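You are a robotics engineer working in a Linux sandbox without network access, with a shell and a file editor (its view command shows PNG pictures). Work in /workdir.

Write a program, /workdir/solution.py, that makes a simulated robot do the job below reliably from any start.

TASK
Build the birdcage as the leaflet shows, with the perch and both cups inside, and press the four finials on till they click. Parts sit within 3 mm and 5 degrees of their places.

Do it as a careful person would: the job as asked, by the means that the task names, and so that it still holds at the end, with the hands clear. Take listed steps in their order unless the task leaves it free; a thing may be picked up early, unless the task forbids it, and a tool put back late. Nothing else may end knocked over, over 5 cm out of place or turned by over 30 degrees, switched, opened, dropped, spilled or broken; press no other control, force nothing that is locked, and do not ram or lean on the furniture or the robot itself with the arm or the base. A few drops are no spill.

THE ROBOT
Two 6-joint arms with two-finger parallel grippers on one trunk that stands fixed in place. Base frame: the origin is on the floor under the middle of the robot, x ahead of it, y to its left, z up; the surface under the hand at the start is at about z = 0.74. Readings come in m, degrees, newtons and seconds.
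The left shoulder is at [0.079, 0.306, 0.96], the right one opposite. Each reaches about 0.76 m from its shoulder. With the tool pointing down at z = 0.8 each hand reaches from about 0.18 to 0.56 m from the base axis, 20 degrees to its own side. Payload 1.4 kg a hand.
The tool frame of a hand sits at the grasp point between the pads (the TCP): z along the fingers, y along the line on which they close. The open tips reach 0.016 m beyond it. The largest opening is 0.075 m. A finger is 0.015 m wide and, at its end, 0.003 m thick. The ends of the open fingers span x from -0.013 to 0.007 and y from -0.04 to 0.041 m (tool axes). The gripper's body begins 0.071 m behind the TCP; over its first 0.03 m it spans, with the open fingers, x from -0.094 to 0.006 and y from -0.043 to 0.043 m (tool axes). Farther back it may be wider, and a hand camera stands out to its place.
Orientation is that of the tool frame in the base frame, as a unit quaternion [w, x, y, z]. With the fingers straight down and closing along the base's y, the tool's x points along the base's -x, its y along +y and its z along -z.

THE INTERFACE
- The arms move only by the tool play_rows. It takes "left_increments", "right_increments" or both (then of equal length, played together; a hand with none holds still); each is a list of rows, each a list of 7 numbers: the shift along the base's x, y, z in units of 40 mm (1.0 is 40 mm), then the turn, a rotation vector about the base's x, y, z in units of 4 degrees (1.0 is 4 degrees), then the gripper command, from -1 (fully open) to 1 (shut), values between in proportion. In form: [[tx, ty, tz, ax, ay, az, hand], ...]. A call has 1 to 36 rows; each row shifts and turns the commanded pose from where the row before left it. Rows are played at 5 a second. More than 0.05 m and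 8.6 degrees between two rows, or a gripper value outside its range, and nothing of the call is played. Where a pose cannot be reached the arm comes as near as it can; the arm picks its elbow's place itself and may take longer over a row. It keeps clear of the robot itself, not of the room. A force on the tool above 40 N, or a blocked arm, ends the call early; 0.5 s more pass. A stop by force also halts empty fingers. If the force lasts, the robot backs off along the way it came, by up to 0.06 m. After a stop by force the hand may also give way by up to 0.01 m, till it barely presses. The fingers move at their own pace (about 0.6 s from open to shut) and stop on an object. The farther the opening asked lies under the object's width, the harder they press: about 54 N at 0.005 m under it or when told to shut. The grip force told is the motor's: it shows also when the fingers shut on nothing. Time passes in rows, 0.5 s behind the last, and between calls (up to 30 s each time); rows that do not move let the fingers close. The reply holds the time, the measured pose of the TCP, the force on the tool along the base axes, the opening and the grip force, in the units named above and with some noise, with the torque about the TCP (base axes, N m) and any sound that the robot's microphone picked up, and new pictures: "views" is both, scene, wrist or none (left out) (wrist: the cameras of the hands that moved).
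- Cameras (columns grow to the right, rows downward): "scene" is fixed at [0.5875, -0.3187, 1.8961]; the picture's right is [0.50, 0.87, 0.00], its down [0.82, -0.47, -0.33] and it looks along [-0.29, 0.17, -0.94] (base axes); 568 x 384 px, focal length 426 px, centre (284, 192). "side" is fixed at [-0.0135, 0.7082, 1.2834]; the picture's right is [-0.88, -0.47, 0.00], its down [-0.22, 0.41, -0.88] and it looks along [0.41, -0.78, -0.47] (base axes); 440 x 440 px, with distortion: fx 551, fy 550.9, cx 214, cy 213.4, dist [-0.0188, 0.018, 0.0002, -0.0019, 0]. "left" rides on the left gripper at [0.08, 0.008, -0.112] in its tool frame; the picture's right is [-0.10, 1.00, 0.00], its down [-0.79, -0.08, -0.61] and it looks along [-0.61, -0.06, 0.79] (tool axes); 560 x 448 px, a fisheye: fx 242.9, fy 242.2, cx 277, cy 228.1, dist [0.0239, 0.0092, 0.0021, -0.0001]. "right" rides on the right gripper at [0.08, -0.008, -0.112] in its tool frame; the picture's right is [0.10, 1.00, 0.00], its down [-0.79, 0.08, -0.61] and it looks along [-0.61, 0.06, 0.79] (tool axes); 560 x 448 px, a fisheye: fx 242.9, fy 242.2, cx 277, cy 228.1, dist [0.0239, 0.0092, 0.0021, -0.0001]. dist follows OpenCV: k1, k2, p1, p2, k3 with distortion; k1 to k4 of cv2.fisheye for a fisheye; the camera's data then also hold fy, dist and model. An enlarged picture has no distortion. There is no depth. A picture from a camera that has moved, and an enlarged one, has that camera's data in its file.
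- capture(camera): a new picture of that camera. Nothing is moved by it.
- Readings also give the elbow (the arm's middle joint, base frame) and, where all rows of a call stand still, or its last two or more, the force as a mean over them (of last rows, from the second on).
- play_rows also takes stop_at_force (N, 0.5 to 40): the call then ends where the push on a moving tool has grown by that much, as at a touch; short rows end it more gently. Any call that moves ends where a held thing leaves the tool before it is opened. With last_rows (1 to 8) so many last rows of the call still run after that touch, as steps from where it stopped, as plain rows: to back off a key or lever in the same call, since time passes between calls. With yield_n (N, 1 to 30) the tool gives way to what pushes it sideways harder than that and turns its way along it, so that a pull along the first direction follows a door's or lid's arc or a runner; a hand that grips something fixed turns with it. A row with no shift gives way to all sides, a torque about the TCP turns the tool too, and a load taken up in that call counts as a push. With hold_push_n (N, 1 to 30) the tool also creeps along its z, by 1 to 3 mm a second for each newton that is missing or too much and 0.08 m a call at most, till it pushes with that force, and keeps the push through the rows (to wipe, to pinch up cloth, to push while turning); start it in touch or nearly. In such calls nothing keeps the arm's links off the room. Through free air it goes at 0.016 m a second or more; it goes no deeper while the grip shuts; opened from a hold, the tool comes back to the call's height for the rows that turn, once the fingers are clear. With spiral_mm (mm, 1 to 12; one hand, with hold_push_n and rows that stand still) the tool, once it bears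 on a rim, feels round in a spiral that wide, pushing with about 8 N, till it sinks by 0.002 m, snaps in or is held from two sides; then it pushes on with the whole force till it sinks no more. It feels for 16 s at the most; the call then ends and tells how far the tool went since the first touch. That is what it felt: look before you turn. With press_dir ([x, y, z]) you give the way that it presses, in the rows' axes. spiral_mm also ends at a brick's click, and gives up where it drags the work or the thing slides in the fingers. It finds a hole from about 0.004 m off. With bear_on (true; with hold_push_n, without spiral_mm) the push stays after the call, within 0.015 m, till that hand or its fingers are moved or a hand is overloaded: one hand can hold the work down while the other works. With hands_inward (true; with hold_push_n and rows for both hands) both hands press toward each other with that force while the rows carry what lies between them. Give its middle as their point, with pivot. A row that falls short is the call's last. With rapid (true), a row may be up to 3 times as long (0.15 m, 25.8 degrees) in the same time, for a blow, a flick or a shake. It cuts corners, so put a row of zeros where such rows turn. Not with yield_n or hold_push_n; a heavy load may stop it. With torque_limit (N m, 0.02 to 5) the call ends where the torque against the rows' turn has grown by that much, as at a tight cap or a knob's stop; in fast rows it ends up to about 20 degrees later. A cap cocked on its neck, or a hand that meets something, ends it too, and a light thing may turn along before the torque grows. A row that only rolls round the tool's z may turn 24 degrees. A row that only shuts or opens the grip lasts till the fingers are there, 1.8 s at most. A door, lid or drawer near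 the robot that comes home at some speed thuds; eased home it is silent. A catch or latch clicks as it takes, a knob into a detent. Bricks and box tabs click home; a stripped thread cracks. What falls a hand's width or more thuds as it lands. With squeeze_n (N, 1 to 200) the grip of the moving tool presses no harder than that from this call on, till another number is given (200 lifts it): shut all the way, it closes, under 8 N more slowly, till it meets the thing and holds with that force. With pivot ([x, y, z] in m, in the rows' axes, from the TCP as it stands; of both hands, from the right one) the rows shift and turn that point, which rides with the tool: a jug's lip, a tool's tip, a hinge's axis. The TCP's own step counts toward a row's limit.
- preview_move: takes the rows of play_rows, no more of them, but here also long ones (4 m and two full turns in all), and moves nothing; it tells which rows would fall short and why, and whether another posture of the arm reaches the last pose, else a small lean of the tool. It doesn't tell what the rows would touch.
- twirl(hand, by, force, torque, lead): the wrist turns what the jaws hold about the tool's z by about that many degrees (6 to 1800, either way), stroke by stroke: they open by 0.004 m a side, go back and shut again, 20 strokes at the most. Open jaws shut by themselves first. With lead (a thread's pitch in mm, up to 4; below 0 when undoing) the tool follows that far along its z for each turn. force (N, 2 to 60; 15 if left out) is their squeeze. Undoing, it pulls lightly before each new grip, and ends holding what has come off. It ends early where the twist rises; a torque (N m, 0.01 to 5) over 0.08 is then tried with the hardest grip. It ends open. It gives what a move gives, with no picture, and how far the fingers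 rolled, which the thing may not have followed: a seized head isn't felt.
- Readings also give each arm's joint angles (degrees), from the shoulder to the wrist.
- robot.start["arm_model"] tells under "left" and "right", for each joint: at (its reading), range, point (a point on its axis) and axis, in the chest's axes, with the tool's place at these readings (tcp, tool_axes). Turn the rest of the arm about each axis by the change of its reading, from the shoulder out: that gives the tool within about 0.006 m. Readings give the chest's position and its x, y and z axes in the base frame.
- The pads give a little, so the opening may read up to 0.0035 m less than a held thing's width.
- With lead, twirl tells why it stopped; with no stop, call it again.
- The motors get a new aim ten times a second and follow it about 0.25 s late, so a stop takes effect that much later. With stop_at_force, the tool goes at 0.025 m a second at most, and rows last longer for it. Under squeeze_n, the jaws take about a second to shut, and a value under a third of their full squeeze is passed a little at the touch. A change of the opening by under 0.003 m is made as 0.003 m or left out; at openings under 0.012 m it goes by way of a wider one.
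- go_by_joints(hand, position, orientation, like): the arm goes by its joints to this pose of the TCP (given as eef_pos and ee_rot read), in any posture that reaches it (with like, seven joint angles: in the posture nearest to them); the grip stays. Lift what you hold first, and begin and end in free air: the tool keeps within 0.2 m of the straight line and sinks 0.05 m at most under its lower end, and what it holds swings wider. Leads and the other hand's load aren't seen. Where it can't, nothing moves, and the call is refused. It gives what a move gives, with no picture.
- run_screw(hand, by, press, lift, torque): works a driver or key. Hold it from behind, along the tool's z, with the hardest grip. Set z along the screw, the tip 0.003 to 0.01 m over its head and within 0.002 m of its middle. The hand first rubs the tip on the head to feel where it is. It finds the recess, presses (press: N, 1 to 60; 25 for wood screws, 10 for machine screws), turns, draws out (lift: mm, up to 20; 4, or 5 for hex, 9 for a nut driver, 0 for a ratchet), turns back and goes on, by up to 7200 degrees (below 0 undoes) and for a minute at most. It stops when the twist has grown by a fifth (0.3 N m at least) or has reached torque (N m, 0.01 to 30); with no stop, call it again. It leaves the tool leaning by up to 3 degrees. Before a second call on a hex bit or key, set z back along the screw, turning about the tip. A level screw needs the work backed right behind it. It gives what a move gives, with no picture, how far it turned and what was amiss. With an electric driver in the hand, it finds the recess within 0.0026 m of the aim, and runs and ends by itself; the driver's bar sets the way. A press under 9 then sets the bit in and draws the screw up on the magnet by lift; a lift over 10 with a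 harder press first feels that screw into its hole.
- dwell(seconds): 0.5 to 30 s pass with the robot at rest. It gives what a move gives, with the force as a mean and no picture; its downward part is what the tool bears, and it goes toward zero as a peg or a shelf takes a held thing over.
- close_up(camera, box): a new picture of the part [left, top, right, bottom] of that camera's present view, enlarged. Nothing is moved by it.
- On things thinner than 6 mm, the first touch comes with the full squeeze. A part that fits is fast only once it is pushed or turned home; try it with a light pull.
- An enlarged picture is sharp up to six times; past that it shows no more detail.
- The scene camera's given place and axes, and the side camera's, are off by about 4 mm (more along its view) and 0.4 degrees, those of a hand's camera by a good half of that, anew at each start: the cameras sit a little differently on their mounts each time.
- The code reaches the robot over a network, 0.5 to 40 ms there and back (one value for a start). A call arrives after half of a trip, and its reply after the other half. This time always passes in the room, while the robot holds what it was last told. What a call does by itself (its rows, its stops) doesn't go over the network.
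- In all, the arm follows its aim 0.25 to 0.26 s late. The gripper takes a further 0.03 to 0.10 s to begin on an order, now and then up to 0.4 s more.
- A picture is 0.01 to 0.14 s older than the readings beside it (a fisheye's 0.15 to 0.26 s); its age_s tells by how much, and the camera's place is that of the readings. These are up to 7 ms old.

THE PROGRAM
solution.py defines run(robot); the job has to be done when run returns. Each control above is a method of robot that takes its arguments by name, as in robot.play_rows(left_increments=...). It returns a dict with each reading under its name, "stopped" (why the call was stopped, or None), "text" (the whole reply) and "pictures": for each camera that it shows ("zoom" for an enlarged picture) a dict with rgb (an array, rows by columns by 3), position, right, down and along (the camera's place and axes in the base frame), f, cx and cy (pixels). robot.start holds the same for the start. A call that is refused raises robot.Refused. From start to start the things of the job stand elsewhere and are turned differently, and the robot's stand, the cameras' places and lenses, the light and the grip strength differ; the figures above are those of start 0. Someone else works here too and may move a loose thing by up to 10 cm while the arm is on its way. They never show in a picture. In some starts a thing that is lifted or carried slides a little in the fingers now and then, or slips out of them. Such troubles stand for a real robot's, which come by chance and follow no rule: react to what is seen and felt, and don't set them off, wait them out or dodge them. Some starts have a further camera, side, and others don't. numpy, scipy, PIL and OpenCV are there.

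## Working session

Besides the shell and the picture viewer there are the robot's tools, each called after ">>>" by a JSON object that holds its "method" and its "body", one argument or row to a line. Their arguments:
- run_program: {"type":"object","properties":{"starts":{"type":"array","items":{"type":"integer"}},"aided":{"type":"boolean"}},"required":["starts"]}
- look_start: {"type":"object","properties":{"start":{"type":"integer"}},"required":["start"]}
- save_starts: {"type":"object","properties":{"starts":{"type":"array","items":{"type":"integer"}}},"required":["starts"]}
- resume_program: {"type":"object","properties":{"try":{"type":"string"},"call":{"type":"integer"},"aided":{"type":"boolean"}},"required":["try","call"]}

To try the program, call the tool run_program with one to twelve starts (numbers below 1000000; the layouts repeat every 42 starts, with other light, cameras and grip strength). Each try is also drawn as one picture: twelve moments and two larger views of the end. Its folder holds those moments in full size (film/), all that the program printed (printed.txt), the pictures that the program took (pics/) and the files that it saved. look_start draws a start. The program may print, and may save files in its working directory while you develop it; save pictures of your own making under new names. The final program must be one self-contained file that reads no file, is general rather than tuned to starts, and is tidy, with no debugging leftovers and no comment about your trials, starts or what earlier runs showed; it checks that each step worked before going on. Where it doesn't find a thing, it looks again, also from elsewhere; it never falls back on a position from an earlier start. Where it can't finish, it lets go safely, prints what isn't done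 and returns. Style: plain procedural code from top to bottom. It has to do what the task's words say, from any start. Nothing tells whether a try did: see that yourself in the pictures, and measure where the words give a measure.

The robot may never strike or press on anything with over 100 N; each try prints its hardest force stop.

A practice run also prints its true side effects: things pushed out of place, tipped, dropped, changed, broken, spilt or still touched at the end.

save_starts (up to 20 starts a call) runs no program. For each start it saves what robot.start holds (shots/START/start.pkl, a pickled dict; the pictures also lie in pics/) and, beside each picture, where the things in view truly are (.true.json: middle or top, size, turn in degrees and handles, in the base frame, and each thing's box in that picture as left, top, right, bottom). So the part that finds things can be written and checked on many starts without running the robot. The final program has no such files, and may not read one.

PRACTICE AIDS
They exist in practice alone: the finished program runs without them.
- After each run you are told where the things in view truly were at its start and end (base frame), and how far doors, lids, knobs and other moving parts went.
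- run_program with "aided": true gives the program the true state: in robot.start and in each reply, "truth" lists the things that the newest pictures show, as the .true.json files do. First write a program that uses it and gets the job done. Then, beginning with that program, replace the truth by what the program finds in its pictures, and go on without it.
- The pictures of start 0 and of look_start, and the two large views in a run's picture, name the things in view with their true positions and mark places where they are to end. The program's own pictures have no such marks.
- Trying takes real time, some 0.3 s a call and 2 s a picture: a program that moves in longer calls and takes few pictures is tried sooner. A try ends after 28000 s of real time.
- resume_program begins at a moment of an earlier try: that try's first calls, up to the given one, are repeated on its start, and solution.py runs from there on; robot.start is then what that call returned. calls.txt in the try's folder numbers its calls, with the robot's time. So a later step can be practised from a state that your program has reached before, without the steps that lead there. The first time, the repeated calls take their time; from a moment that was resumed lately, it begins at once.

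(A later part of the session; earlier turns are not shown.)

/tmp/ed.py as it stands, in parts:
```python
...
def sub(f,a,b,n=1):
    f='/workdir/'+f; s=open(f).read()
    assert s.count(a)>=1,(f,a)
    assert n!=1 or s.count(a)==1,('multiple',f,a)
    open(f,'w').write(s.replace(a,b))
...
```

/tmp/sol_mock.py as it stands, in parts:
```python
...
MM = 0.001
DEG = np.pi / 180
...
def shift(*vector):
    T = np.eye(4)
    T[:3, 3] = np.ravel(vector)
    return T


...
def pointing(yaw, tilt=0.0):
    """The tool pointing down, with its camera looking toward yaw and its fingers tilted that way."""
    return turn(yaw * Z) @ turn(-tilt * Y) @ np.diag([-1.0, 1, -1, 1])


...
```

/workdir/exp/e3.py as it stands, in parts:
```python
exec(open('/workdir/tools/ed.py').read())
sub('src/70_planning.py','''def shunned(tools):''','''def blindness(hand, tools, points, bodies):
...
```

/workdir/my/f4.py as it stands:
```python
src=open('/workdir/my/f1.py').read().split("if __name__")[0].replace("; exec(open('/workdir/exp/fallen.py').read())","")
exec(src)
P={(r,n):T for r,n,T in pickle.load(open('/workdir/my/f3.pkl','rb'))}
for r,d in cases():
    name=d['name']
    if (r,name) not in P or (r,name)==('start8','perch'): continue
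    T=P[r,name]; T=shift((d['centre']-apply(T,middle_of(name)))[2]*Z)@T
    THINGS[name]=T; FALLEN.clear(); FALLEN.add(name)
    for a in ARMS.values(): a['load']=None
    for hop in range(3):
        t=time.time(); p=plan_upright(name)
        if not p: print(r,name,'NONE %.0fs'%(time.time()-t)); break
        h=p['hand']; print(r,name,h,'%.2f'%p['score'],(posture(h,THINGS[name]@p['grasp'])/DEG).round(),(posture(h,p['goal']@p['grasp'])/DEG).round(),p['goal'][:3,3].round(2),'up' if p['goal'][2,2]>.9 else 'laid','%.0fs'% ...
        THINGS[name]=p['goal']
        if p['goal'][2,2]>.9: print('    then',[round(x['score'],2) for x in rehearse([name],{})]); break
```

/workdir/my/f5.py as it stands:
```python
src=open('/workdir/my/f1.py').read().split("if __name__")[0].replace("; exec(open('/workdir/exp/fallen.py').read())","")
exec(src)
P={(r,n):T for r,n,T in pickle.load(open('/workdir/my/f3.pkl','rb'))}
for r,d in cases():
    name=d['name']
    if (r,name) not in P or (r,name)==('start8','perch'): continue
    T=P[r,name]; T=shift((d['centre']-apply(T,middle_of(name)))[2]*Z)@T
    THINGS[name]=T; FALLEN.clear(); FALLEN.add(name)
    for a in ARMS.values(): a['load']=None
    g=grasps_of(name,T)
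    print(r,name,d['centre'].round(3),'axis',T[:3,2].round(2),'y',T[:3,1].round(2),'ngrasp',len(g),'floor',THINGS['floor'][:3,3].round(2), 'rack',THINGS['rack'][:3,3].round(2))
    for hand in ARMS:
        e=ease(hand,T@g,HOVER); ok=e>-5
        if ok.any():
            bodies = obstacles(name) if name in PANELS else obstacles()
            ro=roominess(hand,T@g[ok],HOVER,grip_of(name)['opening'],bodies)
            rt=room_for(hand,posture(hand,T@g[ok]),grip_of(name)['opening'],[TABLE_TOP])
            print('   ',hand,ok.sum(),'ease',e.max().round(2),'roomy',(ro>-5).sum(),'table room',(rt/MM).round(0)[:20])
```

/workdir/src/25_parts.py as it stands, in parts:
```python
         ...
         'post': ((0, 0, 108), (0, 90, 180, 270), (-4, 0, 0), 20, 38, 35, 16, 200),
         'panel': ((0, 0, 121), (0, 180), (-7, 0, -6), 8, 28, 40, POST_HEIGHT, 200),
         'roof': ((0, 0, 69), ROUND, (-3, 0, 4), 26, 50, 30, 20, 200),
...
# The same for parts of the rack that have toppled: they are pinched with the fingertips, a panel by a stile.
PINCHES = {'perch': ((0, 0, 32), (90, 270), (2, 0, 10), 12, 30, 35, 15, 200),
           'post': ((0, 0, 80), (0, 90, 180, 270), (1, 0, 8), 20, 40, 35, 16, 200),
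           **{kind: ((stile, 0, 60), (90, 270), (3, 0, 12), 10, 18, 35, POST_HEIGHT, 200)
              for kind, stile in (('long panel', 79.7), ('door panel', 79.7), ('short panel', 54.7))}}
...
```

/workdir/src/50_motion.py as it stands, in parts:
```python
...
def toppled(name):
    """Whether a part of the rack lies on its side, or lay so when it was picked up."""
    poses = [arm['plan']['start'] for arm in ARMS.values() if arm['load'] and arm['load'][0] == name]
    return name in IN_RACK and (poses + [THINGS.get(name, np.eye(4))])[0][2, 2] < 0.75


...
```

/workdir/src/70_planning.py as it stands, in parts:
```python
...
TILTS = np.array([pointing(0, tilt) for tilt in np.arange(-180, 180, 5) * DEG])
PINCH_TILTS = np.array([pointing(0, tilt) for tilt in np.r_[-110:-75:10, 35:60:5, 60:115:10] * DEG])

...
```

```bash
cd /workdir; grep -n "'point'\]\|\['pad'\]\|grip_of(" src/* | cut -c1-170; cat src/60_survey.py
```

```text
src/25_parts.py:187:def grip_of(name):
src/25_parts.py:196:    grip = grip_of(name)
src/25_parts.py:197:    return shift(grip['width'] / 2 * Z) @ turn(90 * DEG * Y) @ shift(-grip['point'])
src/50_motion.py:61:        if arm['load'] and arm['opening'] < grip_of(arm['load'][0])['width'] / 2:
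src/60_survey.py:160:    return place(*apply(T, grip_of(name)['point'])[:2], level if level > TABLE + 6 * MM else TABLE, yaw_of(T))
src/70_planning.py:13:    grip, upright = grip_of(name), turn(-rotation_of(T) * bool(askew))
src/70_planning.py:14:    points = {tuple(grip['point'] * [side, 1, 1]) for side in (1, -1)}
src/70_planning.py:16:    grasps = np.vstack(yaws[:, None] @ (PINCH_TILTS if toppled(name) else TILTS) @ shift(-grip['pad']))
src/70_planning.py:63:    start, goals, opening, plans = THINGS[name], np.array(goals), grip_of(name)['opening'] + askew, []
src/70_planning.py:80:                up = grip_of(name)['depth'] * Z
src/70_planning.py:96:    return grip_of(name)['depth'] + CLEAR + (0.015 if name in PANELS else 0)
src/70_planning.py:210:    grasps = np.array([[shift(grip_of(name)['point']) @ pointing(yaw * DEG, tilt * DEG) for yaw in range(0, 360, 30)]
src/75_handling.py:87:    pad, T = tool @ shift(grip_of(name)['pad']), tool @ arm['gripped']
src/75_handling.py:113:    arm, grip = ARMS[hand], grip_of(name)
src/75_handling.py:154:    opening, back = grip_of(name)['opening'], -1.3 * true_tool(hand)[:3, 2] if toppled(name) else Z
src/80_fitting.py:14:    depth = grip_of(name)['depth']
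# ---------------------------------------------------------------- finding things from above

WORK_AREA = ((0.16, 0.76), (-0.8, 0.62))      # in x and in y


def landing(cam, points, height, bases):
    """The spots on the table, or on top of one of the bases, that show at these points from this height over them."""
    pixels = project(cam, points)
    spots = on_level(cam, pixels, TABLE + height)
    for part, T in sorted(bodies_of(bases), key=lambda body: body[1][2, 3]):
        low, high = part['blocks'][0]
        higher = on_level(cam, pixels, T[2, 3] + high[2] + height)
        local = apply(inv(T), higher)
        spots = np.where(((local > low) & (local < high))[..., :2].all(-1, keepdims=True), higher, spots)
    return spots - height * Z


def covered(cam, points, bases=()):
    """Which points are out of the picture, or show behind or in front of a known thing other than the bases."""
    beyond = landing(cam, points, 2 * MM, bases) + 2 * MM * Z
    screens = [PLATFORM] + bodies_of(THINGS) + cam['screens']
    far = norm(points - cam['T'][:3, 3]) > cam.get('range', np.inf)
    return far | ~in_frame(cam, project(cam, points)) | hidden(cam['T'][:3, 3], beyond, screens)


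def scan(cam, bodies, yaws, count, bases):
    """The likeliest few places for bodies that are given in a frame standing on the table."""
    size = norm(corners_of(bodies)[:, :2]).max()
    cell, grain = (0.11, 0.005) if size > 0.05 else (0.05, 0.002)
    colours = np.unique(np.hstack([part['edges'][:, 12] for part, _ in bodies])).astype(int)
    fits = np.max([colour_map(cam, COLOURS[c]) for c in colours], 0)
    coloured = on_level(cam, np.argwhere(fits > 0.3)[:, ::-1], TABLE + 0.01)[:, :2]
    shifts = np.array(list(itertools.product(np.arange(-0.55 * cell, 0.55 * cell, grain), repeat=2)))
    found = []
    for middle in itertools.product(*(np.arange(low, high, cell) + cell / 2 for low, high in WORK_AREA)):
        if (np.abs(coloured - middle).max(1) < cell / 2 + size / 4).sum() < (100 if size > 0.05 else 2):
            continue
        spots = np.c_[shifts + middle, np.full(len(shifts), TABLE + 0.008)]
        free = shifts[~covered(cam, spots, bases)]
        level = int(np.clip(np.log2(grain * cam['f'] / norm(spots[0] - cam['T'][:3, 3])) + 0.6, 0, 3))
        for yaw in yaws if len(free) else []:
            moved = [(part, place(*middle, TABLE, yaw) @ T) for part, T in bodies]
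            e = expected_edges(cam, moved, [], np.eye(6)[:2])
            pick = RNG.permutation(len(e['pixels']))[:200]
            if len(pick) > 20:
                score = match(cam, e, pick, free, level) / (len(pick) + 30)
                found.append((score.max(), *(free[score.argmax()] + middle), yaw))
    best = []
    for _, x, y, yaw in sorted(found, reverse=True):
        if len(best) < count and all(np.hypot(x - T[0, 3], y - T[1, 3]) > min(size, 0.04) for T in best):
            best.append(place(x, y, TABLE, yaw))
    return best


def overlap(cam, part, T):
    """How well a body's silhouette and the patch of its colour round it cover each other, from 0 to 1."""
    hull = cv2.convexHull((project(cam, corners_of([(part, T)])) * 16).astype(np.int32))
    inside = cv2.fillConvexPoly(np.zeros(cam['rgb'].shape[:2], np.float32), hull, 1, shift=4)
    size = int(np.sqrt(inside.sum()) / 3) * 2 + 1
    seen = colour_map(cam, COLOURS[int(part['edges'][0, 12])]) * cv2.dilate(inside, np.ones((size, size)))
    return np.minimum(seen, inside).sum() / (np.maximum(seen, inside).sum() + 1)


def examine(robot, source, cam, guess, variants, favour=0.0):
    """Fit each variant of a thing to a close-up round a guess: the best one's share, index and place."""
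    bodies = [[(part, guess @ T) for part, T in variant] for variant in variants]
    zoom = enlarged(robot, source, cam, corners_of(sum(bodies, [])))
    size = norm(corners_of(variants[0])[:, :2]).max()
    ahead = unit(guess[:3, 3] - cam['T'][:3, 3])
    twists = np.vstack([freedom(guess, (4, 4, 0), (0, 0, min(0.3 / size, 20))), np.r_[ahead * 6 * MM, 0, 0, 0]])
    fits = [fit([zoom], variant, twists, [PLATFORM] + bodies_of(THINGS)) for variant in bodies]
    covers = [overlap(zoom, variant[0][0], f['move'] @ variant[0][1]) for f, variant in zip(fits, bodies)]
    k = int(np.argmax(np.array([f['share'] for f in fits]) + 2.5 * np.array(covers) + favour))
    T = fits[k]['move'] @ guess
    T = place(*on_level(cam, project(cam, T[:3, 3]), guess[2, 3]), yaw_of(T))
    return max(fits[k]['share'] * min(fits[k]['count'] / 40, 1), covers[k] - 0.3), k, T


def rests_of(name):
    """The ways a loose thing may lie on the table: the yaws to scan, and the poses to tell apart up close."""
    if name in FINIALS or name in CUPS and name in FALLEN:
        return np.arange(0, 360, 45), [turn(a * DEG * Z) @ lying(name) for a in range(0, 360, 60)] + [np.eye(4)]
    yaws = {'floor': np.arange(0, 180, 8), 'roof': np.arange(0, 180, 8), 'leaflet': np.arange(-15, 16, 5)}
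    return yaws.get(name, [0]), [np.eye(4)] + [turn(np.pi * Z)] * (name == 'floor')


def parts_on(name):
    return {'rack': {part: IN_RACK[part] for part in racked()}, 'floor': PLACED}.get(name, {})


def enter(name, T):
    THINGS.update({name: T, **{part: T @ seat for part, seat in parts_on(name).items()}})


def spot(robot, source, cam, names):
    """Look for things of one kind in a picture, and enter those that are found."""
    names = [name for name in names if name not in [*THINGS, *PLACED, *in_hand()]]
    if not names:
        return
    yaws, rests = rests_of(names[0])
    variants = [[(shape_of(name), rest @ T) for name, T in {names[0]: np.eye(4), **parts_on(names[0])}.items()]
                for rest in rests]
    bases = [base for base in ('floor', 'rack', 'roof') if base in THINGS and FALLEN & {*names} & {*CUPS, *FINIALS}]
    alike = bodies_of(name for name in [*FINIALS, 'door panel'] if name in THINGS and names[0] in FINIALS)
    doubtful = []
    for guess in scan(cam, variants[0], np.array(yaws) * DEG, len(names) + 3, bases):
        point = guess[:3, 3] + 0.008 * Z
        if names and not covered(cam, point[None], bases)[0]:
            guess[:3, 3] = landing(cam, point, 0.008, bases)
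            share, k, T = examine(robot, source, cam, guess, variants)
            if hidden(cam['T'][:3, 3], T[None, :3, 3] + 0.008 * Z, alike, 8 * MM)[0]:
                continue
            if share > 0.55 and vacant(T):
                enter(names.pop(0), T @ rests[k])
            elif share > 0.35 and not any(norm((tried - T)[:2, 3]) < 0.025 for tried in SPOILT):
                doubtful.append((share, T, rests[k]))
    for _, T, rest in sorted(doubtful, key=lambda d: -d[0]):
        if names and vacant(T):
            enter(names.pop(0), T @ rest)


def vacant(T):
    """Whether no known thing takes up this spot."""
    return gap(carried(T, np.array([[0, 0, 0.008, 0.0]])), bodies_of(THINGS)) > 3 * MM


def from_above(robot):
    for hand in ARMS:
        park(robot, hand)
    cam = camera(robot.capture(camera='scene')['pictures']['scene'])
    return dict(cam, screens=arm_bodies('left') + arm_bodies('right'))


def spot_all(robot, source, cam):
    for names in (['floor'], ['roof'], ['leaflet'], ['rack'], ['water cup'], FINIALS, ['seed cup']):
        spot(robot, source, cam, names)


def in_hand():
    return [arm['load'][0] for arm in ARMS.values() if arm['load']]


def racked():
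    """The parts that ought to stand in the rack."""
    return [name for name in IN_RACK if name not in [*PLACED, *FALLEN, *in_hand()]]


def tumbled():
    """The parts of the rack that have got out of hand and are still to be fitted."""
    return [name for name in IN_RACK if name in FALLEN and name not in PLACED]


def missing():
    return [name for name in ['floor', 'rack', 'roof', *IN_RACK, *CUPS, *FINIALS] if name not in [*THINGS, *in_hand()]]


def footing(name, T):
    """The level frame under a thing at this pose, on the table or on whatever it has landed on."""
    level = corners_of([(shape_of(name), T)])[:, 2].min()
    return place(*apply(T, grip_of(name)['point'])[:2], level if level > TABLE + 6 * MM else TABLE, yaw_of(T))


def loose():
    return [name for name in ['roof', *CUPS, *FINIALS] if name in THINGS and name not in PLACED
            and (name in FALLEN or footing(name, THINGS[name])[2, 3] == TABLE)]


def forget_moved(robot, cam):
    """Forget the loose things that a picture from above no longer shows at their places."""
    for name in loose():
        T = THINGS.pop(name)
        guess = footing(name, T)
        if covered(cam, guess[None, :3, 3] + 0.008 * Z)[0] \
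                or examine(robot, 'scene', cam, guess, [[(shape_of(name), inv(guess) @ T)]])[0] > 0.4:
            THINGS[name] = T


def search_by_hand(robot, above):
    """Look for what is missing with the hands' cameras, above all where the picture from above is blind."""
    spots = np.array([(*spot, TABLE + 0.008) for spot in itertools.product(*(np.arange(*s, 0.02) for s in WORK_AREA))])
    blind, screens = spots[covered(above, spots)], [PLATFORM] + bodies_of(THINGS)
    for x, y in itertools.product((0.28, 0.45, 0.6), (-0.15, -0.45, 0.15)):
        hand = 'left' if y > 0 else 'right'
        options = viewpoints(hand, (x, y, TABLE), (0.22, 0.3), 0.045) if missing() and not ARMS[hand]['load'] else []
        if len(options):
            near = blind[norm(blind[:, :2] - (x, y)) < 0.2]
            lenses = (true_tool(hand, options) @ ARMS[hand]['mount'])[:, :3, 3]
            unseen = np.array([hidden(lens, near, screens).sum() for lens in lenses])
            score = np.minimum(leeway(options), 0.5) - 0.02 * unseen + RNG.normal(size=len(options)) * 0.1
            park(robot, other(hand))
            travel(robot, hand, options[score.argmax()])
            spot_all(robot, hand, dict(snapshot(robot, hand), range=0.52))
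```

```bash
cd /workdir; cat src/80_fitting.py; cat tools/ed.py
```

```text
# ---------------------------------------------------------------- fitting parts into the cage

SUNK = 4.2 * MM     # a point this far under the rim has entered its mouth


def nearest_post(point):
    return min(POSTS, key=lambda post: norm(PLACED[post][:3, 3] - point))


def entries_of(name, seat, sense=1):
    """How a part enters its seat: its pose on the floor at each mouth, its point that leads, the parts it meets.

    A part with several mouths to find is held at a slant, in either sense, so that it finds them one by one."""
    depth = grip_of(name)['depth']
    if name in PANELS:
        half = shape_of(name)['blocks'][0, 1, 0]
        corners, slant, inset = np.array([half * X, -half * X]), 0.009 / (2 * half) * Y, 0.8 * MM
    elif name == 'roof':
        corners, slant, inset = np.c_[sorted(CORNERS), np.zeros(4)] * MM, 2 * DEG * X - 2.9 * DEG * Y, 0
    else:
        lead = -depth * Z * (name in ['perch', *POSTS])
        return [(shift(depth * Z) @ seat, lead, [nearest_post(seat[:3, 3]), 'roof'] if name in FINIALS else [])]
    return [(seat @ shift(depth * Z + corner - inset * unit(corner)) @ turn(sense * slant) @ shift(-corner), corner,
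             [nearest_post(apply(seat, corner))]) for corner in sense * corners]


def height_over(hand, pose, point=(0, 0, 0)):
    """How far a point of the load is above where it would be at this pose on the floor."""
    return apply(load_pose(hand), point)[2] - apply(THINGS['floor'] @ pose, point)[2]


def see_cage(robot, eyes, point=None):
    """Find the cage with these hands' cameras, with close-ups of a point on it; gives the pictures."""
    cams = []
    for eye in eyes:
        views = [snapshot(robot, eye)]
        if point is not None:
            around = apply(THINGS['floor'], point) + 0.012 * np.vstack([np.eye(3), -np.eye(3)])
            views.append(enlarged(robot, eye, views[0], around))
        if cams:
            locate(eye, views, cage(), 0, 0.45)
        elif not locate(eye, views, cage(), 1.0, 0.33):
            lose('floor')
        cams += views
    return cams


def move_load(hand, way):
    """Correct where the load is taken to be."""
    arm = ARMS[hand]
    arm['gripped'] = inv(true_tool(hand)) @ shift(way) @ load_pose(hand)
    arm['load'] = (arm['load'][0], arm['gripped'])


def feel_length(robot, hand, pose, point):
    """The load stands on the rim of its mouth: that tells how far it really reaches out of the fingers."""
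    arm = ARMS[hand]
    see_cage(robot, [hand])
    if abs(height_over(hand, pose, point)) > 5 * MM:
        arm['load'] = (arm['load'][0], inv(arm['plan']['grasp']))
    if height_over(hand, pose, point) < -6 * MM:
        raise Trouble(f'the {arm["load"][0]} does not touch where it should')
    move_load(hand, -height_over(hand, pose, point) * Z)


def touch_rim(robot, hand, pose, point):
    """Lower the load a little beside its mouth till it touches."""
    beside = RNG.choice((-6.5, 6.5)) * MM * true_tool(hand)[:3, 1] * [1, 1, 0]
    line(robot, hand, shift(beside + 0.022 * Z) @ THINGS['floor'] @ pose @ inv(ARMS[hand]['load'][1]), 0.008)
    press_down(robot, hand, 0.03 + 7 * give(hand), 7)
    feel_length(robot, hand, pose, point)


def miss(robot, hand, eyes, pose, point, met):
    """Look how far sideways the load's leading point is off its mouth."""
    cams = see_cage(robot, eyes, apply(pose, point))
    mouth, felt = apply(THINGS['floor'] @ pose, point), height_over(hand, pose, point)
    see_load(hand, cams, 2.0 * (eyes != [hand]))
    if eyes == [hand]:      # its own eye tells the direction of the point, and the touch has told its height
        view = cams[0]['T'][:3, 3] - apply(load_pose(hand), point)
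        move_load(hand, view / view[2] * (felt - height_over(hand, pose, point)))
    if met:
        screens = bodies_of(name for name in cage() if name not in met) + load_bodies(hand)
        found = fit(cams, bodies_of(met), freedom(THINGS[met[0]], (0.4, 0.4, 0.3), (0.5, 0.5, 1)), screens)
        mouth = apply(found['move'], mouth) if found['share'] > 0.35 else mouth
    return (apply(load_pose(hand), point) - mouth) * [1, 1, 0]


def peck(robot, hand, pose, point, sideways, up, down):
    """Lift the load, move it sideways, turn it about its point to match the pose, and lower it again."""
    T = commanded(hand) @ ARMS[hand]['load'][1]
    T = shift(sideways) @ about(apply(T, point), rotation_of(THINGS['floor'] @ pose @ inv(T))) @ commanded(hand)
    heights = np.r_[up, np.linspace(up, up - down, int(down / 0.0017) + 2)]
    play(robot, hand, posture(hand, np.array([shift(h * Z) @ T for h in heights])))


def feel_in(robot, hand, eyes, pose, point, met):
    """Try again and again, looking at each miss, till the load's point sinks into its mouth.

    Later tries stray on purpose, along the line on which the eyes are least to be trusted."""
    arm, name, watched, stray = ARMS[hand], ARMS[hand]['load'][0], eyes != [hand], np.zeros(3)
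    across = unit(true_tool(hand)[:3, 1] * [1, 1, 0])
    unsure, outward = across if watched else np.cross(across, Z), (THINGS['floor'] @ pose)[:3, :3] @ unit(point)
    for attempt, amount in enumerate((0, 0, 0, 1, -1, 2, -2, 0, 3, -3, 1.5, -1.5, 0.5)):
        off = miss(robot, hand, eyes, pose, point, met)
        short = name in PANELS and off @ outward < -3 * MM
        if height_over(hand, pose, point) < -SUNK and norm(off) < 7 * MM and not short:
            return
        if height_over(hand, pose, point) < -0.015:
            break
        up = max(0.0025 - height_over(hand, pose, point), 0.003) + max(arm['force'][2], 0) * give(hand)
        borne = attempt or arm['force'][2] > 5
        if borne and watched:       # a push on one corner bends the wrist aside, so measure with it lifted off
            peck(robot, hand, pose, point, np.zeros(3), up + 0.002, 0.002)
            off, borne = miss(robot, hand, eyes, pose, point, met), False
        before, stray = stray, (amount * unsure + RNG.normal(size=3) * [1, 1, 0] * 0.04 * attempt) * MM
        if borne:
            peck(robot, hand, pose, point, stray - before - 0.9 * (off - before), up, 0.007)
        else:
            peck(robot, hand, pose, point, stray - off, 0, np.clip(height_over(hand, pose, point) + 0.002, 0, 0.008))
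        press_down(robot, hand, height_over(hand, pose, point) + 0.007, 7)
        if not watched and height_over(hand, pose, point) < -SUNK:
            return
        if not watched and height_over(hand, pose, point) > 2.5 * MM and arm['force'][2] > 7:
            feel_length(robot, hand, pose, point)
    raise Trouble(f'the {name} does not go in')


def slide_home(robot, hand, eye, seat):
    """Lower a part that has entered till it sits; where it sticks, ease it and line it up anew."""
    arm, name = ARMS[hand], ARMS[hand]['load'][0]
    near_enough = (6 if name in PANELS else 4.5 if name in CUPS else 3) * MM
    for _ in range(4):
        height = height_over(hand, seat)
        if name in PANELS + ['roof']:
            level = shift((height + commanded(hand)[2, 3] - true_tool(hand)[2, 3]) * Z) @ THINGS['floor'] @ seat
            nudge(robot, hand, level @ inv(commanded(hand) @ arm['load'][1]))
        if height > 0.02:
            nudge(robot, hand, shift((0.006 - height) * Z), 0.008, stop_at_force=14)
        press_down(robot, hand, height_over(hand, seat) + 0.004 + 8 * give(hand), 8)
        if name != 'roof' and height_over(hand, seat) < near_enough:
            return
        sideways = -miss(robot, hand, [eye], seat, np.zeros(3), [])
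        if height_over(hand, seat) < near_enough:
            return
        unload(robot, hand)
        peck(robot, hand, seat, np.zeros(3), sideways * min(1, 1.5 * MM / (norm(sideways) + 1e-9)), 0.003, 0.002)
    raise Trouble(f'the {name} does not go home')


def press_till_click(robot, hand, seat):
    """Press a finial straight down on its pin, harder and harder, till its catch is heard."""
    arm, lowest = ARMS[hand], true_tool(hand)[2, 3] - height_over(hand, seat) - 0.002
    press_down(robot, hand, true_tool(hand)[2, 3] - lowest, 4)
    start, height, clicked = commanded(hand), true_tool(hand)[2, 3], False
    for push in range(4, 60, 4):
        if clicked or arm['force'][2] > 33 or true_tool(hand)[2, 3] < lowest - 8 * give(hand):
            break
        clicked = 'snap' in arm['heard']
        sunk = posture(hand, shift((true_tool(hand)[2, 3] - height) * Z) @ start)
        if play(robot, hand, [sunk - push * levers(hand) / STIFFNESS] * 2):
            break
    play(robot, hand, [posture(hand, shift((true_tool(hand)[2, 3] - height) * Z) @ start)] * 2)
    if 'snap' not in arm['heard']:
        raise Trouble(f'the {arm["load"][0]} does not click')


def watch(robot, hand, seat):
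    """Have the free hand look at the top of the cage from the side, best face on to a seat; false if it cannot."""
    eye, (name, held), goal = other(hand), ARMS[hand]['load'], THINGS['floor'] @ seat
    middle = apply(THINGS['floor'], (0, 0, 0.15))
    options = viewpoints(eye, (middle + goal[:3, 3] * [1, 1, 0] + middle * [0, 0, 1]) / 2, (0.17, 0.21, 0.25, 0.3),
                         0.04, (30, 45, 60, 75))
    lowered = arm_bodies(hand, posture(hand, goal @ inv(held)))
    options = options[room_for(eye, options, WIDEST, lowered) > 0.04] if len(options) else options
    if not len(options):
        return False
    places = (true_tool(eye, options) @ ARMS[eye]['mount'])[:, :3, 3]
    mouths = np.array([apply(THINGS['floor'] @ pose, point) for pose, point, _ in entries_of(name, seat)])
    screens = lowered + [PLATFORM] + bodies_of(thing for thing in THINGS if thing not in cage())
    view = unit(places - mouths.mean(0))
    score = np.minimum(leeway(options), 0.4) - 2 * norm(places - middle) - 0.15 * np.abs(options[:, 5])
    score -= np.abs(view[:, 2] - 0.45) + [hidden(lens, mouths, screens).mean() for lens in places]
    score += (name in PANELS) * np.minimum(np.abs(view @ goal[:3, 1]), 0.75)
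    travel(robot, eye, options[np.argmax(score + RNG.normal(size=len(score)) * 0.02)])
    return True


def check_seat(robot, eye, name):
    """Look whether a part that was let go is in its seat; if not, it counts as loose again."""
    cams = see_cage(robot, [eye])
    screens = bodies_of(part for part in cage() if part != name)
    middle = corners_of(bodies_of([name])).mean(0)
    near = fit(cams, bodies_of([name]), freedom(shift(middle), (1, 1, 1.5), (0.7, 0.7, 1)), screens)
    if near['count'] < 25 or near['share'] > 0.5:
        return
    wide = freedom(shift(middle), (2, 2, 4), (7, 7, 3))
    far = max((fit(cams, bodies_of([name]), wide, screens) for _ in range(3)), key=lambda found: found['share'])
    way = np.maximum(apply(far['move'], middle) - middle, [-1, -1, 0])      # it cannot have sunk
    off = norm(way) > 6 * MM or norm(rotation_of(far['move'])) > 5 * DEG
    if off and far['share'] > max(near['share'] + 0.2, 0.5) or near['share'] < 0.25 and (off or far['share'] < 0.35):
        del PLACED[name]
        FALLEN.add(name)
        THINGS[name] = far['move'] @ THINGS[name]
        if far['share'] <= 0.5:
            del THINGS[name]
        raise Trouble(f'the {name} does not sit right')


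def fit_load(robot, hand, seat):
    """Bring the load to its seat, which is given on the floor, and fit it there.

    A hand sees a panel edge on, and the roof hides the cage from it, so for these the other hand watches."""
    arm, name, eyes = ARMS[hand], ARMS[hand]['load'][0], [hand]
    travel(robot, hand, posture(hand, shift(approach_of(name) * Z) @ THINGS['floor'] @ seat @ inv(arm['load'][1])))
    if name in PANELS + ['roof'] and watch(robot, hand, seat):
        eyes = [other(hand)] + [hand] * (name in PANELS)
    if hand not in eyes:
        see_load(hand, [snapshot(robot, hand)])
    see_load(hand, see_cage(robot, eyes), 3.5 * (eyes != [hand]))
    above = shift((0.027 if name in PANELS else 0.007) * Z) @ THINGS['floor']
    entries = max((entries_of(name, seat, sense) for sense in (1, -1)),
                  key=lambda entries: leeway(posture(hand, above @ entries[0][0] @ inv(arm['load'][1]))))
    if eyes == [hand]:
        touch_rim(robot, hand, *entries[0][:2])
    else:
        line(robot, hand, above @ entries[0][0] @ inv(arm['load'][1]), 0.008)
    arm['heard'] = ''
    for entry in entries:
        feel_in(robot, hand, eyes, *entry)
    if name in FINIALS:
        press_till_click(robot, hand, seat)
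    else:
        slide_home(robot, hand, eyes[0], seat)
    let_go(robot, hand, THINGS['floor'] @ seat)
    PLACED[name] = seat
    check_seat(robot, eyes[0], name)


import sys
def sub(f,a,b,n=1):
    f='/workdir/'+f; s=open(f).read()
    assert s.count(a)>=1,(f,a)
    assert n!=1 or s.count(a)==1,('multiple',f,a)
    open(f,'w').write(s.replace(a,b))
def func(f,name,new):
    """replace top-level function name by new text"""
    import re
    f='/workdir/'+f; s=open(f).read()
    m=re.search(r'^def %s\(.*?(?=^\S|\Z)'%name,s[:],re.S|re.M); a=m.start()
    m2=re.compile(r'^(?=\S)',re.M).search(s,a+1); b=m2.start() if m2 else len(s)
    open(f,'w').write(s[:a]+(new.strip('\n')+'\n\n\n' if new.strip() else '')+s[b:])
```

```bash
cd /workdir; python3 - <<'EOF'
exec(open('/workdir/tools/ed.py').read())
sub('src/70_planning.py',"""PINCH_TILTS = np.array([pointing(0, tilt) for tilt in np.r_[-110:-75:10, 35:60:5, 60:115:10] * DEG])""",
"""PINCH_TILTS = np.array([pointing(0, side * tilt) @ shift(side * np.cos(tilt) * 6 * MM * X)      # by the lower corner
                        for side in (1, -1) for tilt in np.array([35, 45, 55, 70, 90, 110]) * DEG])""")
sub('src/70_planning.py',"""    points = {tuple(grip['point'] * [side, 1, 1]) for side in (1, -1)}
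""","""    heights = (0.6, 1, 1.35) if toppled(name) else (1,)
    points = {tuple(grip['point'] * [side, 1, height]) for side in (1, -1) for height in heights}
""")
sub('src/25_parts.py',"(90, 270), (2, 0, 10), 12","(90, 270), (1, 0, 10.5), 12")
sub('src/25_parts.py',"(90, 270), (3, 0, 12), 10","(90, 270), (1, 0, 12.5), 10")
EOF
python3 my/f5.py; timeout 550 python3 my/f4.py
```

```text
start1 perch [0.226 0.335 0.747] axis [-0.93 -0.36  0.  ] y [ 0.01 -0.01  1.  ] ngrasp 36 floor [ 0.32 -0.    0.74] rack [0.4  0.12 0.74]
    left 7 ease 0.87 roomy 0 table room [-10.  -5.   3. -14.   0. -19.  -1.]
start1 short panel 2 [0.599 0.225 0.744] axis [-0.91 -0.42  0.  ] y [0. 0. 1.] ngrasp 72 floor [ 0.33 -0.    0.74] rack [0.4  0.12 0.74]
    left 22 ease 0.98 roomy 1 table room [-3.  8.  8.  8. -3.  7.  8.  8. -3.  7.  7. -3.  8.  8.  8. -3.  7.  8. -3.  7.]
start1 long panel [0.404 0.174 0.81 ] axis [0.   0.14 0.99] y [-0.    0.99 -0.14] ngrasp 46 floor [ 0.33 -0.    0.74] rack [0.4  0.12 0.74]
    left 16 ease 0.72 roomy 0 table room [50. 50. 50. 50. 50. 50. 50. 50. 50. 50. 50. 50. 50. 50. 50. 50.]
start1 door panel [0.316 0.089 0.8  ] axis [-0.63 -0.55  0.54] y [0.36 0.41 0.84] ngrasp 72 floor [ 0.33 -0.    0.74] rack [0.4  0.12 0.74]
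    left 64 ease 0.87 roomy 17 table room [50. 50. 50. 50. 50. 42. 50. 50. 50. 50. 50.  1.  7. 26. 40. 37.  7. -2.  1.  5.]
    right 14 ease 0.87 roomy 3 table room [50. 50. 50.  4. 18.  4. 21. 50. 50.  2. 15. 50. 50. 50.]
start13 perch [0.328 0.208 0.8  ] axis [-0.    0.01  1.  ] y [ 0.92 -0.39  0.  ] ngrasp 46 floor [ 0.31 -0.08  0.74] rack [0.4  0.07 0.74]
    left 41 ease 0.99 roomy 0 table room [36. 42. 50. 50. 50. 50. 50. 50. 50. 50. 50. 50. 50. 50. 50. 50. 50. 50. 50. 50.]
    right 6 ease 0.82 roomy 0 table room [50. 50. 50. 50. 50. 50.]
start13 short panel 2 [0.328 0.238 0.773] axis [-0.1  -0.99  0.11] y [0.02 0.11 0.99] ngrasp 72 floor [ 0.31 -0.08  0.74] rack [0.4  0.07 0.74]
    left 59 ease 0.98 roomy 11 table room [37. 36. 33. 12. 30. 33. 35. 37. 36. 38. 38. 38. 34. 13. 31. 34. 36. 38. 38. 33.]
    right 12 ease 0.8 roomy 1 table room [37. 37. 37. 38. 38. 33. 39. 39. 39. 36. 34. 34.]
start13 long panel [ 0.266 -0.088  0.801] axis [-0.09 -0.84  0.54] y [0.06 0.53 0.84] ngrasp 72 floor [ 0.31 -0.08  0.74] rack [0.4  0.07 0.74]
    left 24 ease 1.0 roomy 6 table room [50. 50. 50. -4. -2. -1. -1. -2. -1. -0.  1. -0. 50. 49. 48. 43. -3. -1. -1. -0.]
    right 26 ease 1.0 roomy 4 table room [50. 50. 50. 50.  0.  1.  1.  1.  1.  1.  1.  1. -0. 50. 50. 50. 47.  1.  1.  1.]
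start13 door panel [ 0.336 -0.072  0.801] axis [-0.08 -0.83  0.55] y [0.06 0.54 0.84] ngrasp 72 floor [ 0.31 -0.08  0.74] rack [0.4  0.07 0.74]
    left 22 ease 0.99 roomy 2 table room [50. 50. 29. 34. 42. 44. 41. 41. 48. 48. 44. 48. 47. 41. 30. 39. 45. 45. 45. 50.]
    right 24 ease 0.99 roomy 1 table room [50. 50. 50. 50. 50. 45. 47. 49. 47. 50. 50. 50. 50. 50. 50. 50. 46. 49. 50. 50.]
start8 post 4 [0.653 0.418 0.75 ] axis [ 0.88  0.48 -0.01] y [-0.01 -0.01 -1.  ] ngrasp 36 floor [ 0.33 -0.06  0.74] rack [0.45 0.06 0.74]
start8 post 2 [0.257 0.281 0.75 ] axis [-0.86  0.5   0.01] y [-0.01 -0.05  1.  ] ngrasp 36 floor [ 0.33 -0.06  0.74] rack [0.45 0.06 0.74]
    left 10 ease 0.86 roomy 1 table room [ -2.   1.   9.   5.  -6.   2.   6. -10.  -2.   6.]
start1 perch NONE 6s
start1 short panel 2 left 4.21 [ -2.  59.  66.  31.   9. -26.] [ 29.  54.  74.  27.  11. -28.] [0.57 0.56 0.74] laid 3s
start1 short panel 2 left 2.87 [ 14.  56.  80.   2.  31. -35.] [ 61.  46. 104.  23. -43. -88.] [0.38 0.5  0.74] up 1s
    then [np.float64(3.87)]
start1 long panel NONE 1s
start1 door panel left 3.46 [-57.  36.  99.  39.  17.  79.] [-39.  55.  66.  17.   3.  -8.] [ 0.5  -0.14  0.74] up 1s
    then [np.float64(3.72)]
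start13 perch NONE 5s
start13 short panel 2 right 2.78 [ 63.  48.  94.  -8.  19. -15.] [-66.  26. 118.  34.  32.  84.] [ 0.3  -0.5   0.74] up 2s
    then [np.float64(3.55)]
start13 long panel right 3.00 [ 34.  23. 112.  38.  11. -50.] [-18.  23. 137.  34.  41.  66.] [ 0.38 -0.22  0.74] up 1s
    then [np.float64(3.59)]
start13 door panel right 3.23 [ 46.   8. 133.  22.  15. -38.] [-65.  34. 108.  40.  32.  83.] [ 0.3  -0.5   0.74] up 1s
    then [np.float64(3.76)]
start8 post 4 NONE 10s
start8 post 2 left 4.27 [-12.  23. 137.  22.   2.  14.] [ 37.  52.  82.  48.  -0. -27.] [0.41 0.56 0.75] laid 8s
start8 post 2 left 2.94 [ 27.  32. 133. -24.  22. -28.] [-42.  39. 122.  54.  31.  35.] [0.26 0.26 0.75] up 5s
    then [np.float64(4.0)]
```

```bash
cd /workdir; python3 - <<'EOF'
exec(open('/workdir/tools/ed.py').read())
sub('src/70_planning.py',"[35, 45, 55, 70, 90, 110]","[35, 45, 55, 70, 90, 110, 130]")
sub('src/25_parts.py',"(-7, 0, -6), 8, 28, 40","(-7, 0, -6), 8, 22, 40")
EOF
timeout 550 python3 my/f4.py; tools/build.sh; python3 tools/lint.py; cat tools/mockall.sh; cat tools/build.sh; cat tools/devtail.py | head -150
```

```text
start1 perch NONE 4s
start1 short panel 2 left 4.21 [ -2.  59.  66.  31.   9. -26.] [ 29.  54.  74.  27.  11. -28.] [0.57 0.56 0.74] laid 2s
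start1 short panel 2 left 2.87 [ 14.  56.  80.   2.  31. -35.] [ 61.  46. 104.  23. -43. -88.] [0.38 0.5  0.74] up 1s
    then [np.float64(3.74)]
start1 long panel left 3.31 [-16.  17. 111.  34.  -6. -17.] [ 27.  19. 108.  36.  -4.  27.] [0.38 0.46 0.74] up 1s
    then [np.float64(3.67)]
start1 door panel left 3.46 [-57.  36.  99.  39.  17.  79.] [-39.  55.  66.  17.   3.  -8.] [ 0.5  -0.14  0.74] up 1s
    then [np.float64(3.6)]
start13 perch NONE 3s
start13 short panel 2 right 2.78 [ 63.  48.  94.  -8.  19. -15.] [-66.  26. 118.  34.  32.  84.] [ 0.3  -0.5   0.74] up 1s
    then [np.float64(3.43)]
start13 long panel right 3.00 [ 34.  23. 112.  38.  11. -50.] [-18.  23. 137.  34.  41.  66.] [ 0.38 -0.22  0.74] up 1s
    then [np.float64(3.47)]
start13 door panel right 3.23 [ 46.   8. 133.  22.  15. -38.] [-65.  34. 108.  40.  32.  83.] [ 0.3  -0.5   0.74] up 1s
    then [np.float64(3.64)]
start8 post 4 left 3.97 [  9.  62.  67.  14.  12. -19.] [ -5.  16. 151.  10. -41.  81.] [0.26 0.25 0.75] laid 6s
start8 post 4 right 2.94 [ 61.  50.  92.  -0.  26. -19.] [ 39.  48.  97.  52. -42. -71.] [ 0.42 -0.22  0.75] up 5s
    then [np.float64(4.0)]
start8 post 2 left 4.27 [-12.  23. 137.  22.   2.  14.] [25. 48. 91. 44. -1. 52.] [0.44 0.47 0.75] laid 6s
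start8 post 2 left 2.94 [ 42.  37. 117.  11. -43.  62.] [ 31.  33. 134.  41. -38. -53.] [0.26 0.26 0.75] up 4s
    then [np.float64(3.99)]
2281 solution.py
unused top: ['run']
grip_of shadows {'lift'}
search_by_hand shadows {'spot'}
line 2229 121
triple blanks 0 ends ' PLACED))\n    withdraw(robot)\n'
#!/bin/bash
cd /workdir; export OMP_NUM_THREADS=1 OPENBLAS_NUM_THREADS=1
cp solution.py /tmp/sol_mock.py; cp tools/mock.py /tmp/mock_copy.py
echo ${@:-$(seq 0 41)} | tr ' ' '\n' | xargs -P2 -I{} sh -c 'python3 /tmp/mock_copy.py {} 2>&1 | tr "\n" " " | cut -c1-330; echo' | grep --line-buffered .
#!/bin/bash
# build.sh -> final solution.py ; build.sh dev [exp.py [RUN CALL]] -> with recorder (experiment's run, checkpoint embedded)
cd /workdir
if [ "$1" = dev ]; then cat src/*.py $2 tools/devtail.py > solution.py
  if [ -n "$3" ]; then echo "SAVED_AT = $4; SAVED = '$(base64 -w0 runs/$3/ck$4.pkl)'" >> solution.py; fi
else cat src/*.py | python3 -c "import sys;print(sys.stdin.read().rstrip())" > solution.py; fi
python3 -c "import ast;ast.parse(open('/workdir/solution.py').read())"; wc -l solution.py
# ---- development recorder (never part of the final program)
import pickle, time, traceback, sys as _sys, os as _os
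np.set_printoptions(precision=4, suppress=True, linewidth=220)
DEV = {'log': open('dev.txt', 'w'), 'n': 0, 'clock': 0, 'calls': 0, 'reply': None, 'moves': []}
def say(*a):
    print('%6.1f #%d' % (DEV['clock'], DEV['calls']), *a, file=DEV['log'], flush=True)
def off(A, B):
    return '%s %s' % (((A[:3, 3] - B[:3, 3]) / MM).round(1), (rotation_of(A @ inv(B)) / DEG).round(1))
class Rec:
    def __init__(s, r): s.r = r; s.start = r.start; s.Refused = r.Refused
    def __getattr__(s, k):
        def f(**kw):
            r = getattr(s.r, k)(**kw); DEV['calls'] += 1
            if 'clock' in r: DEV['clock'] = r['clock']; DEV['reply'] = r
            if r.get('truth'): DEV['truth'] = r['truth']
            t = r.get('text', '')
            extra = [l for l in t.split('\n') if l and not l.startswith(('clock', 'head pan', 'left_', 'right_', 'chest', 'stops so', 'left joints', 'right joints')) and k not in ('capture', 'close_up')]
            if 'left_force' in r: DEV['moves'].append((DEV['calls'], {h: (ARMS[h]['aim'].copy(), reading(r, h), r[h + '_force'], r[h + '_torque']) for h in ARMS}))
            if r.get('stopped') or extra: say('!!', k, r.get('stopped'), extra)
            return r
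        return f
_fit = fit
def fit(cams, bodies, twists, others=(), wide=True):
    f = _fit(cams, bodies, twists, others)
    DEV['n'] += 1
    DEV.setdefault('fits', {})[DEV['n']] = ([dict({k: v for k, v in c.items() if k not in ('rgb', 'maps')}, sum=int(c['rgb'][::4, ::4].sum())) for c in cams], list(bodies), twists, list(others), wide, f)
    moved = [(p, f['move'] @ T) for p, T in bodies]
    ims = []
    for cam in cams:
        im = cam['rgb'][..., ::-1].copy()
        e = expected_edges(cam, moved, list(others) + cam.get('screens', []), np.eye(6))
        if len(e['pixels']):
            o, c = measure(cam, e, 1.5)
            for p, oo, cc in zip(e['pixels'].round().astype(int), o, c):
                im[p[1], p[0]:p[0] + 1 + (cam['model'] != 'fisheye')] = im[p[1] + (cam['model'] != 'fisheye'), p[0]:p[0] + 1 + (cam['model'] != 'fisheye')] = (0, 255, 0) if abs(oo) < .9 and cc > .4 else (255, 0, 255)
        ims.append(cv2.copyMakeBorder(im, 0, 560 - im.shape[0], 0, 0, 0) if len(cams) > 1 else im)
    cv2.imwrite('f%04d.jpg' % DEV['n'], np.hstack(ims), [1, 93, cv2.IMWRITE_JPEG_SAMPLING_FACTOR, cv2.IMWRITE_JPEG_SAMPLING_FACTOR_444])
    kind = [k for k, v in SHAPES.items() if v is bodies[0][0]]
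    say('  fit %d %s<%s %s x%d share %.2f n %d' % (DEV['n'], _sys._getframe(1).f_code.co_name, _sys._getframe(2).f_code.co_name, kind, len(cams), f['share'], f['count']), off(moved[0][1], bodies[0][1]))
    return f
def dump(name='state.pkl'):
    pickle.dump({'ARMS': ARMS, 'THINGS': THINGS}, open(name, 'wb'))
def checkpoint(label=''):
    say('CHECKPOINT', label); NOTES['label'] = label
    pickle.dump({k: globals()[k] for k in ('ARMS', 'THINGS', 'PLACED', 'NOTES', 'FALLEN', 'SPOILT', 'BEFORE') if k in globals()}, open('ck%d.pkl' % DEV['calls'], 'wb'))
def restore():
    if 'SAVED' not in globals(): return False
    import base64
    DEV['calls'] = SAVED_AT
    for k, v in pickle.loads(base64.b64decode(SAVED)).items():
        globals()[k].clear(); (globals()[k].update if isinstance(v, (dict, set)) else globals()[k].extend)(v)
    return True
def show_things():
    for n, T in THINGS.items():
        if n not in IN_RACK: say(n, T[:3, 3].round(4), round(yaw_of(T) / DEG, 1))
_run = run
def run(robot):
    t = time.process_time()
    try: _run(Rec(robot))
    except Exception:
        say(traceback.format_exc()); print(traceback.format_exc()[-250:] if 'Trouble' not in traceback.format_exc()[-200:] else traceback.format_exc().split('\n')[-2], end=' ')
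    dump(); pickle.dump(DEV['moves'], open('moves.pkl', 'wb')); pickle.dump(DEV.get('fits'), open('fits.pkl', 'wb')); say('cpu', time.process_time() - t); print('clock', DEV['clock'], 'calls', DEV['calls'], 'cpu %.0f' % (time.process_time() - t))
def _short(v):
    if isinstance(v, dict) and 'grasp' in v:
        h = v['hand']; return '%s %s %.2f %s>%s' % (v['name'], h, v['score'], (posture(h, THINGS[v['name']] @ v['grasp']) / DEG).round() if v['name'] in THINGS else '', (posture(h, v['goal'] @ v['grasp']) / DEG).round())
    if isinstance(v, np.ndarray): return (v / MM).round(2) if v.ndim == 1 else '%s/%.0f' % ((v[:3, 3] / MM).round(), yaw_of(v) / DEG)
    if isinstance(v, float): return round(v / MM, 1)
    return v
def _log(name, before=None, after=None):
    f = globals()[name]
    def g(*a, **k):
        if before: before(*a)
        r = f(*a, **k)
        if after: after(r, *a)
        return r
    globals()[name] = g
_st = lambda h, pose, point=(0, 0, 0): (((apply(load_pose(h), point) - apply(THINGS['floor'] @ pose, point)) / MM).round(1), (rotation_of(load_pose(h) @ inv(THINGS['floor'] @ pose)) / DEG).round(1), 'F', ARMS[h]['force'])
_log('take', lambda r, p: say('TAKE', _short(p), 'to', _short(p['goal'])), lambda _, r, p: say('held', ARMS[p['hand']]['opening'], ARMS[p['hand']]['force']))
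_log('pull_floor', lambda r, p: say('PULL', p['hand'], p['way'], (posture(p['hand'], THINGS['floor'] @ p['hook']) / DEG).round()))
_log('work_place', None, lambda T: say('WORK', _short(T)))
_log('miss', None, lambda m, r, h, e, pose, point, post: say('miss', _short(m), post or '', *_st(h, pose, point)))
_log('feel_length', lambda r, h, pose, point: say('TOUCH', *_st(h, pose, point)))
_log('feel_in', None, lambda m, r, h, e, pose, point, post: say('IN', *_st(h, pose, point)))
_log('let_go', lambda r, h, T: say('LETGO', ARMS[h]['load'][0], off(load_pose(h), T), ARMS[h]['force']))
_log('check_seat', None, lambda ok, r, h, n: say('SITS', n))
_log('press_till_click', None, lambda c, r, h, s: say('CLICK True', 'height %.1f' % (height_over(h, s) / MM)))
_log('add_one', lambda r, names: checkpoint(names[0]))
_log('lay_floor', lambda *a: checkpoint('lay'))
_log('learn_arms', lambda r: show_things())
_log('see_rest', None, lambda T, r, h, n, T0: say('REST', n, T is not None and (off(T, T0), 'lies' if T[2, 2] < .7 else 'stands')))
_cl = see_load
def see_load(hand, *a):
    g = ARMS[hand]['gripped']; _cl(hand, *a)
    if norm((ARMS[hand]['gripped'] - g)[:3, 3]) > 3 * MM: say('SLID', ARMS[hand]['load'][0], off(load_pose(hand), true_tool(hand) @ g))
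_log('watch', None, lambda ok, r, h, s: say('WATCH', ok, (aimed(other(h)) / DEG).round(), 'eye', _short((inv(THINGS['floor'] @ s) @ true_tool(other(h)) @ ARMS[other(h)]['mount'])[:3, 3]).round()))
Trouble.__init__ = lambda s, m: say('TROUBLE', m)
_wake = wake
def wake(robot):
    if restore():
        for k in SKIP[:1 if NOTES['label'] == 'lay' else 3]: globals()[k] = lambda *a: None
    else: _wake(robot)
SKIP = ('learn_arms', 'lay_floor', 'work_place'); NOTES = {}
DROPS = globals().get('DROPS', {})      # name -> row of the next carry at which the fingers are opened (practice for the recovery)
_go = go
def go(robot, hand, path, step=0.035):
    arm = ARMS[hand]
    if arm['load'] and arm['load'][0] in DROPS and step == 0.03:
        name = arm['load'][0]; rows = paced(hand, [aimed(hand), *path], step)
        if DROPS[name] >= len(rows) and norm(load_pose(hand)[:2, 3] - arm['plan']['goal'][:2, 3]) > .03 and norm((true_tool(hand, rows[-1]) @ arm['load'][1] - arm['plan']['goal'])[:2, 3]) > .01:
            DROPS[name] -= len(rows); return _go(robot, hand, path, step)
        k = min(DROPS.pop(name), len(rows) - 1)
        rows = np.vstack([rows, [rows[-1]] * 4])[:k + 3]; out = []
        for i, T in enumerate(frames(hand, rows)[-1]):
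            out.append([*(T[:3, 3] - arm['aim'][:3, 3]) / 0.04, *rotation_of(T @ inv(arm['aim'])) / (4 * DEG), 1.0 if i < k else 1 - 2 * (grip_of(name)['width'] + .008) / WIDEST]); arm['aim'] = T
        say('DROP', name, k, _short(true_tool(hand, rows[k]) @ arm['load'][1]))
        take_readings(robot.play_rows(**{hand + '_increments': np.array(out).tolist()}))
        nudge(robot, hand, shift(0.02 * Z)); play(robot, hand, [aimed(hand)] * 3)
    _go(robot, hand, path, step)
_persist = persist
def persist(*a):
    try: return _persist(*a)
    except Trouble: raise
    except Exception:
        say('CRASH', traceback.format_exc()); print('CRASH', traceback.format_exc()[-250:]); raise
_fp = free_path
def free_path(hand, goal, margin):
    t = time.process_time(); p = _fp(hand, goal, margin); DEV['pt'] = DEV.get('pt', 0) + time.process_time() - t
    if p:
        if ARMS[hand]['load'] or margin < .03: say('PATH', ARMS[hand]['load'] and ARMS[hand]['load'][0], margin, len(p), '%.1fs' % DEV['pt'], 'rows', sum(len(paced(hand, [a, b], .03)) for a, b in zip([aimed(hand)] + p, p)))
        DEV.setdefault('paths', []).append([DEV['calls'], hand, aimed(hand)] + p); pickle.dump(DEV['paths'], open('paths.pkl', 'wb')); DEV['pt'] = 0
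    return p

_log('find_fallen', None, lambda T, r, a, n: say('FOUND', n, T is not None and ((apply(T, middle_of(n)) / MM).round(), 'z', T[:3, 2].round(2), 'x', T[:3, 0].round(2))))
_log('see_fallen', None, lambda a, r, h, n, s: say('SEEN', n, 'turned %.1f' % (a / DEG), (apply(THINGS[n], middle_of(n)) / MM).round(1), 'z', THINGS[n][:3, 2].round(3), 'x', THINGS[n][:3, 0].round(2)))
```

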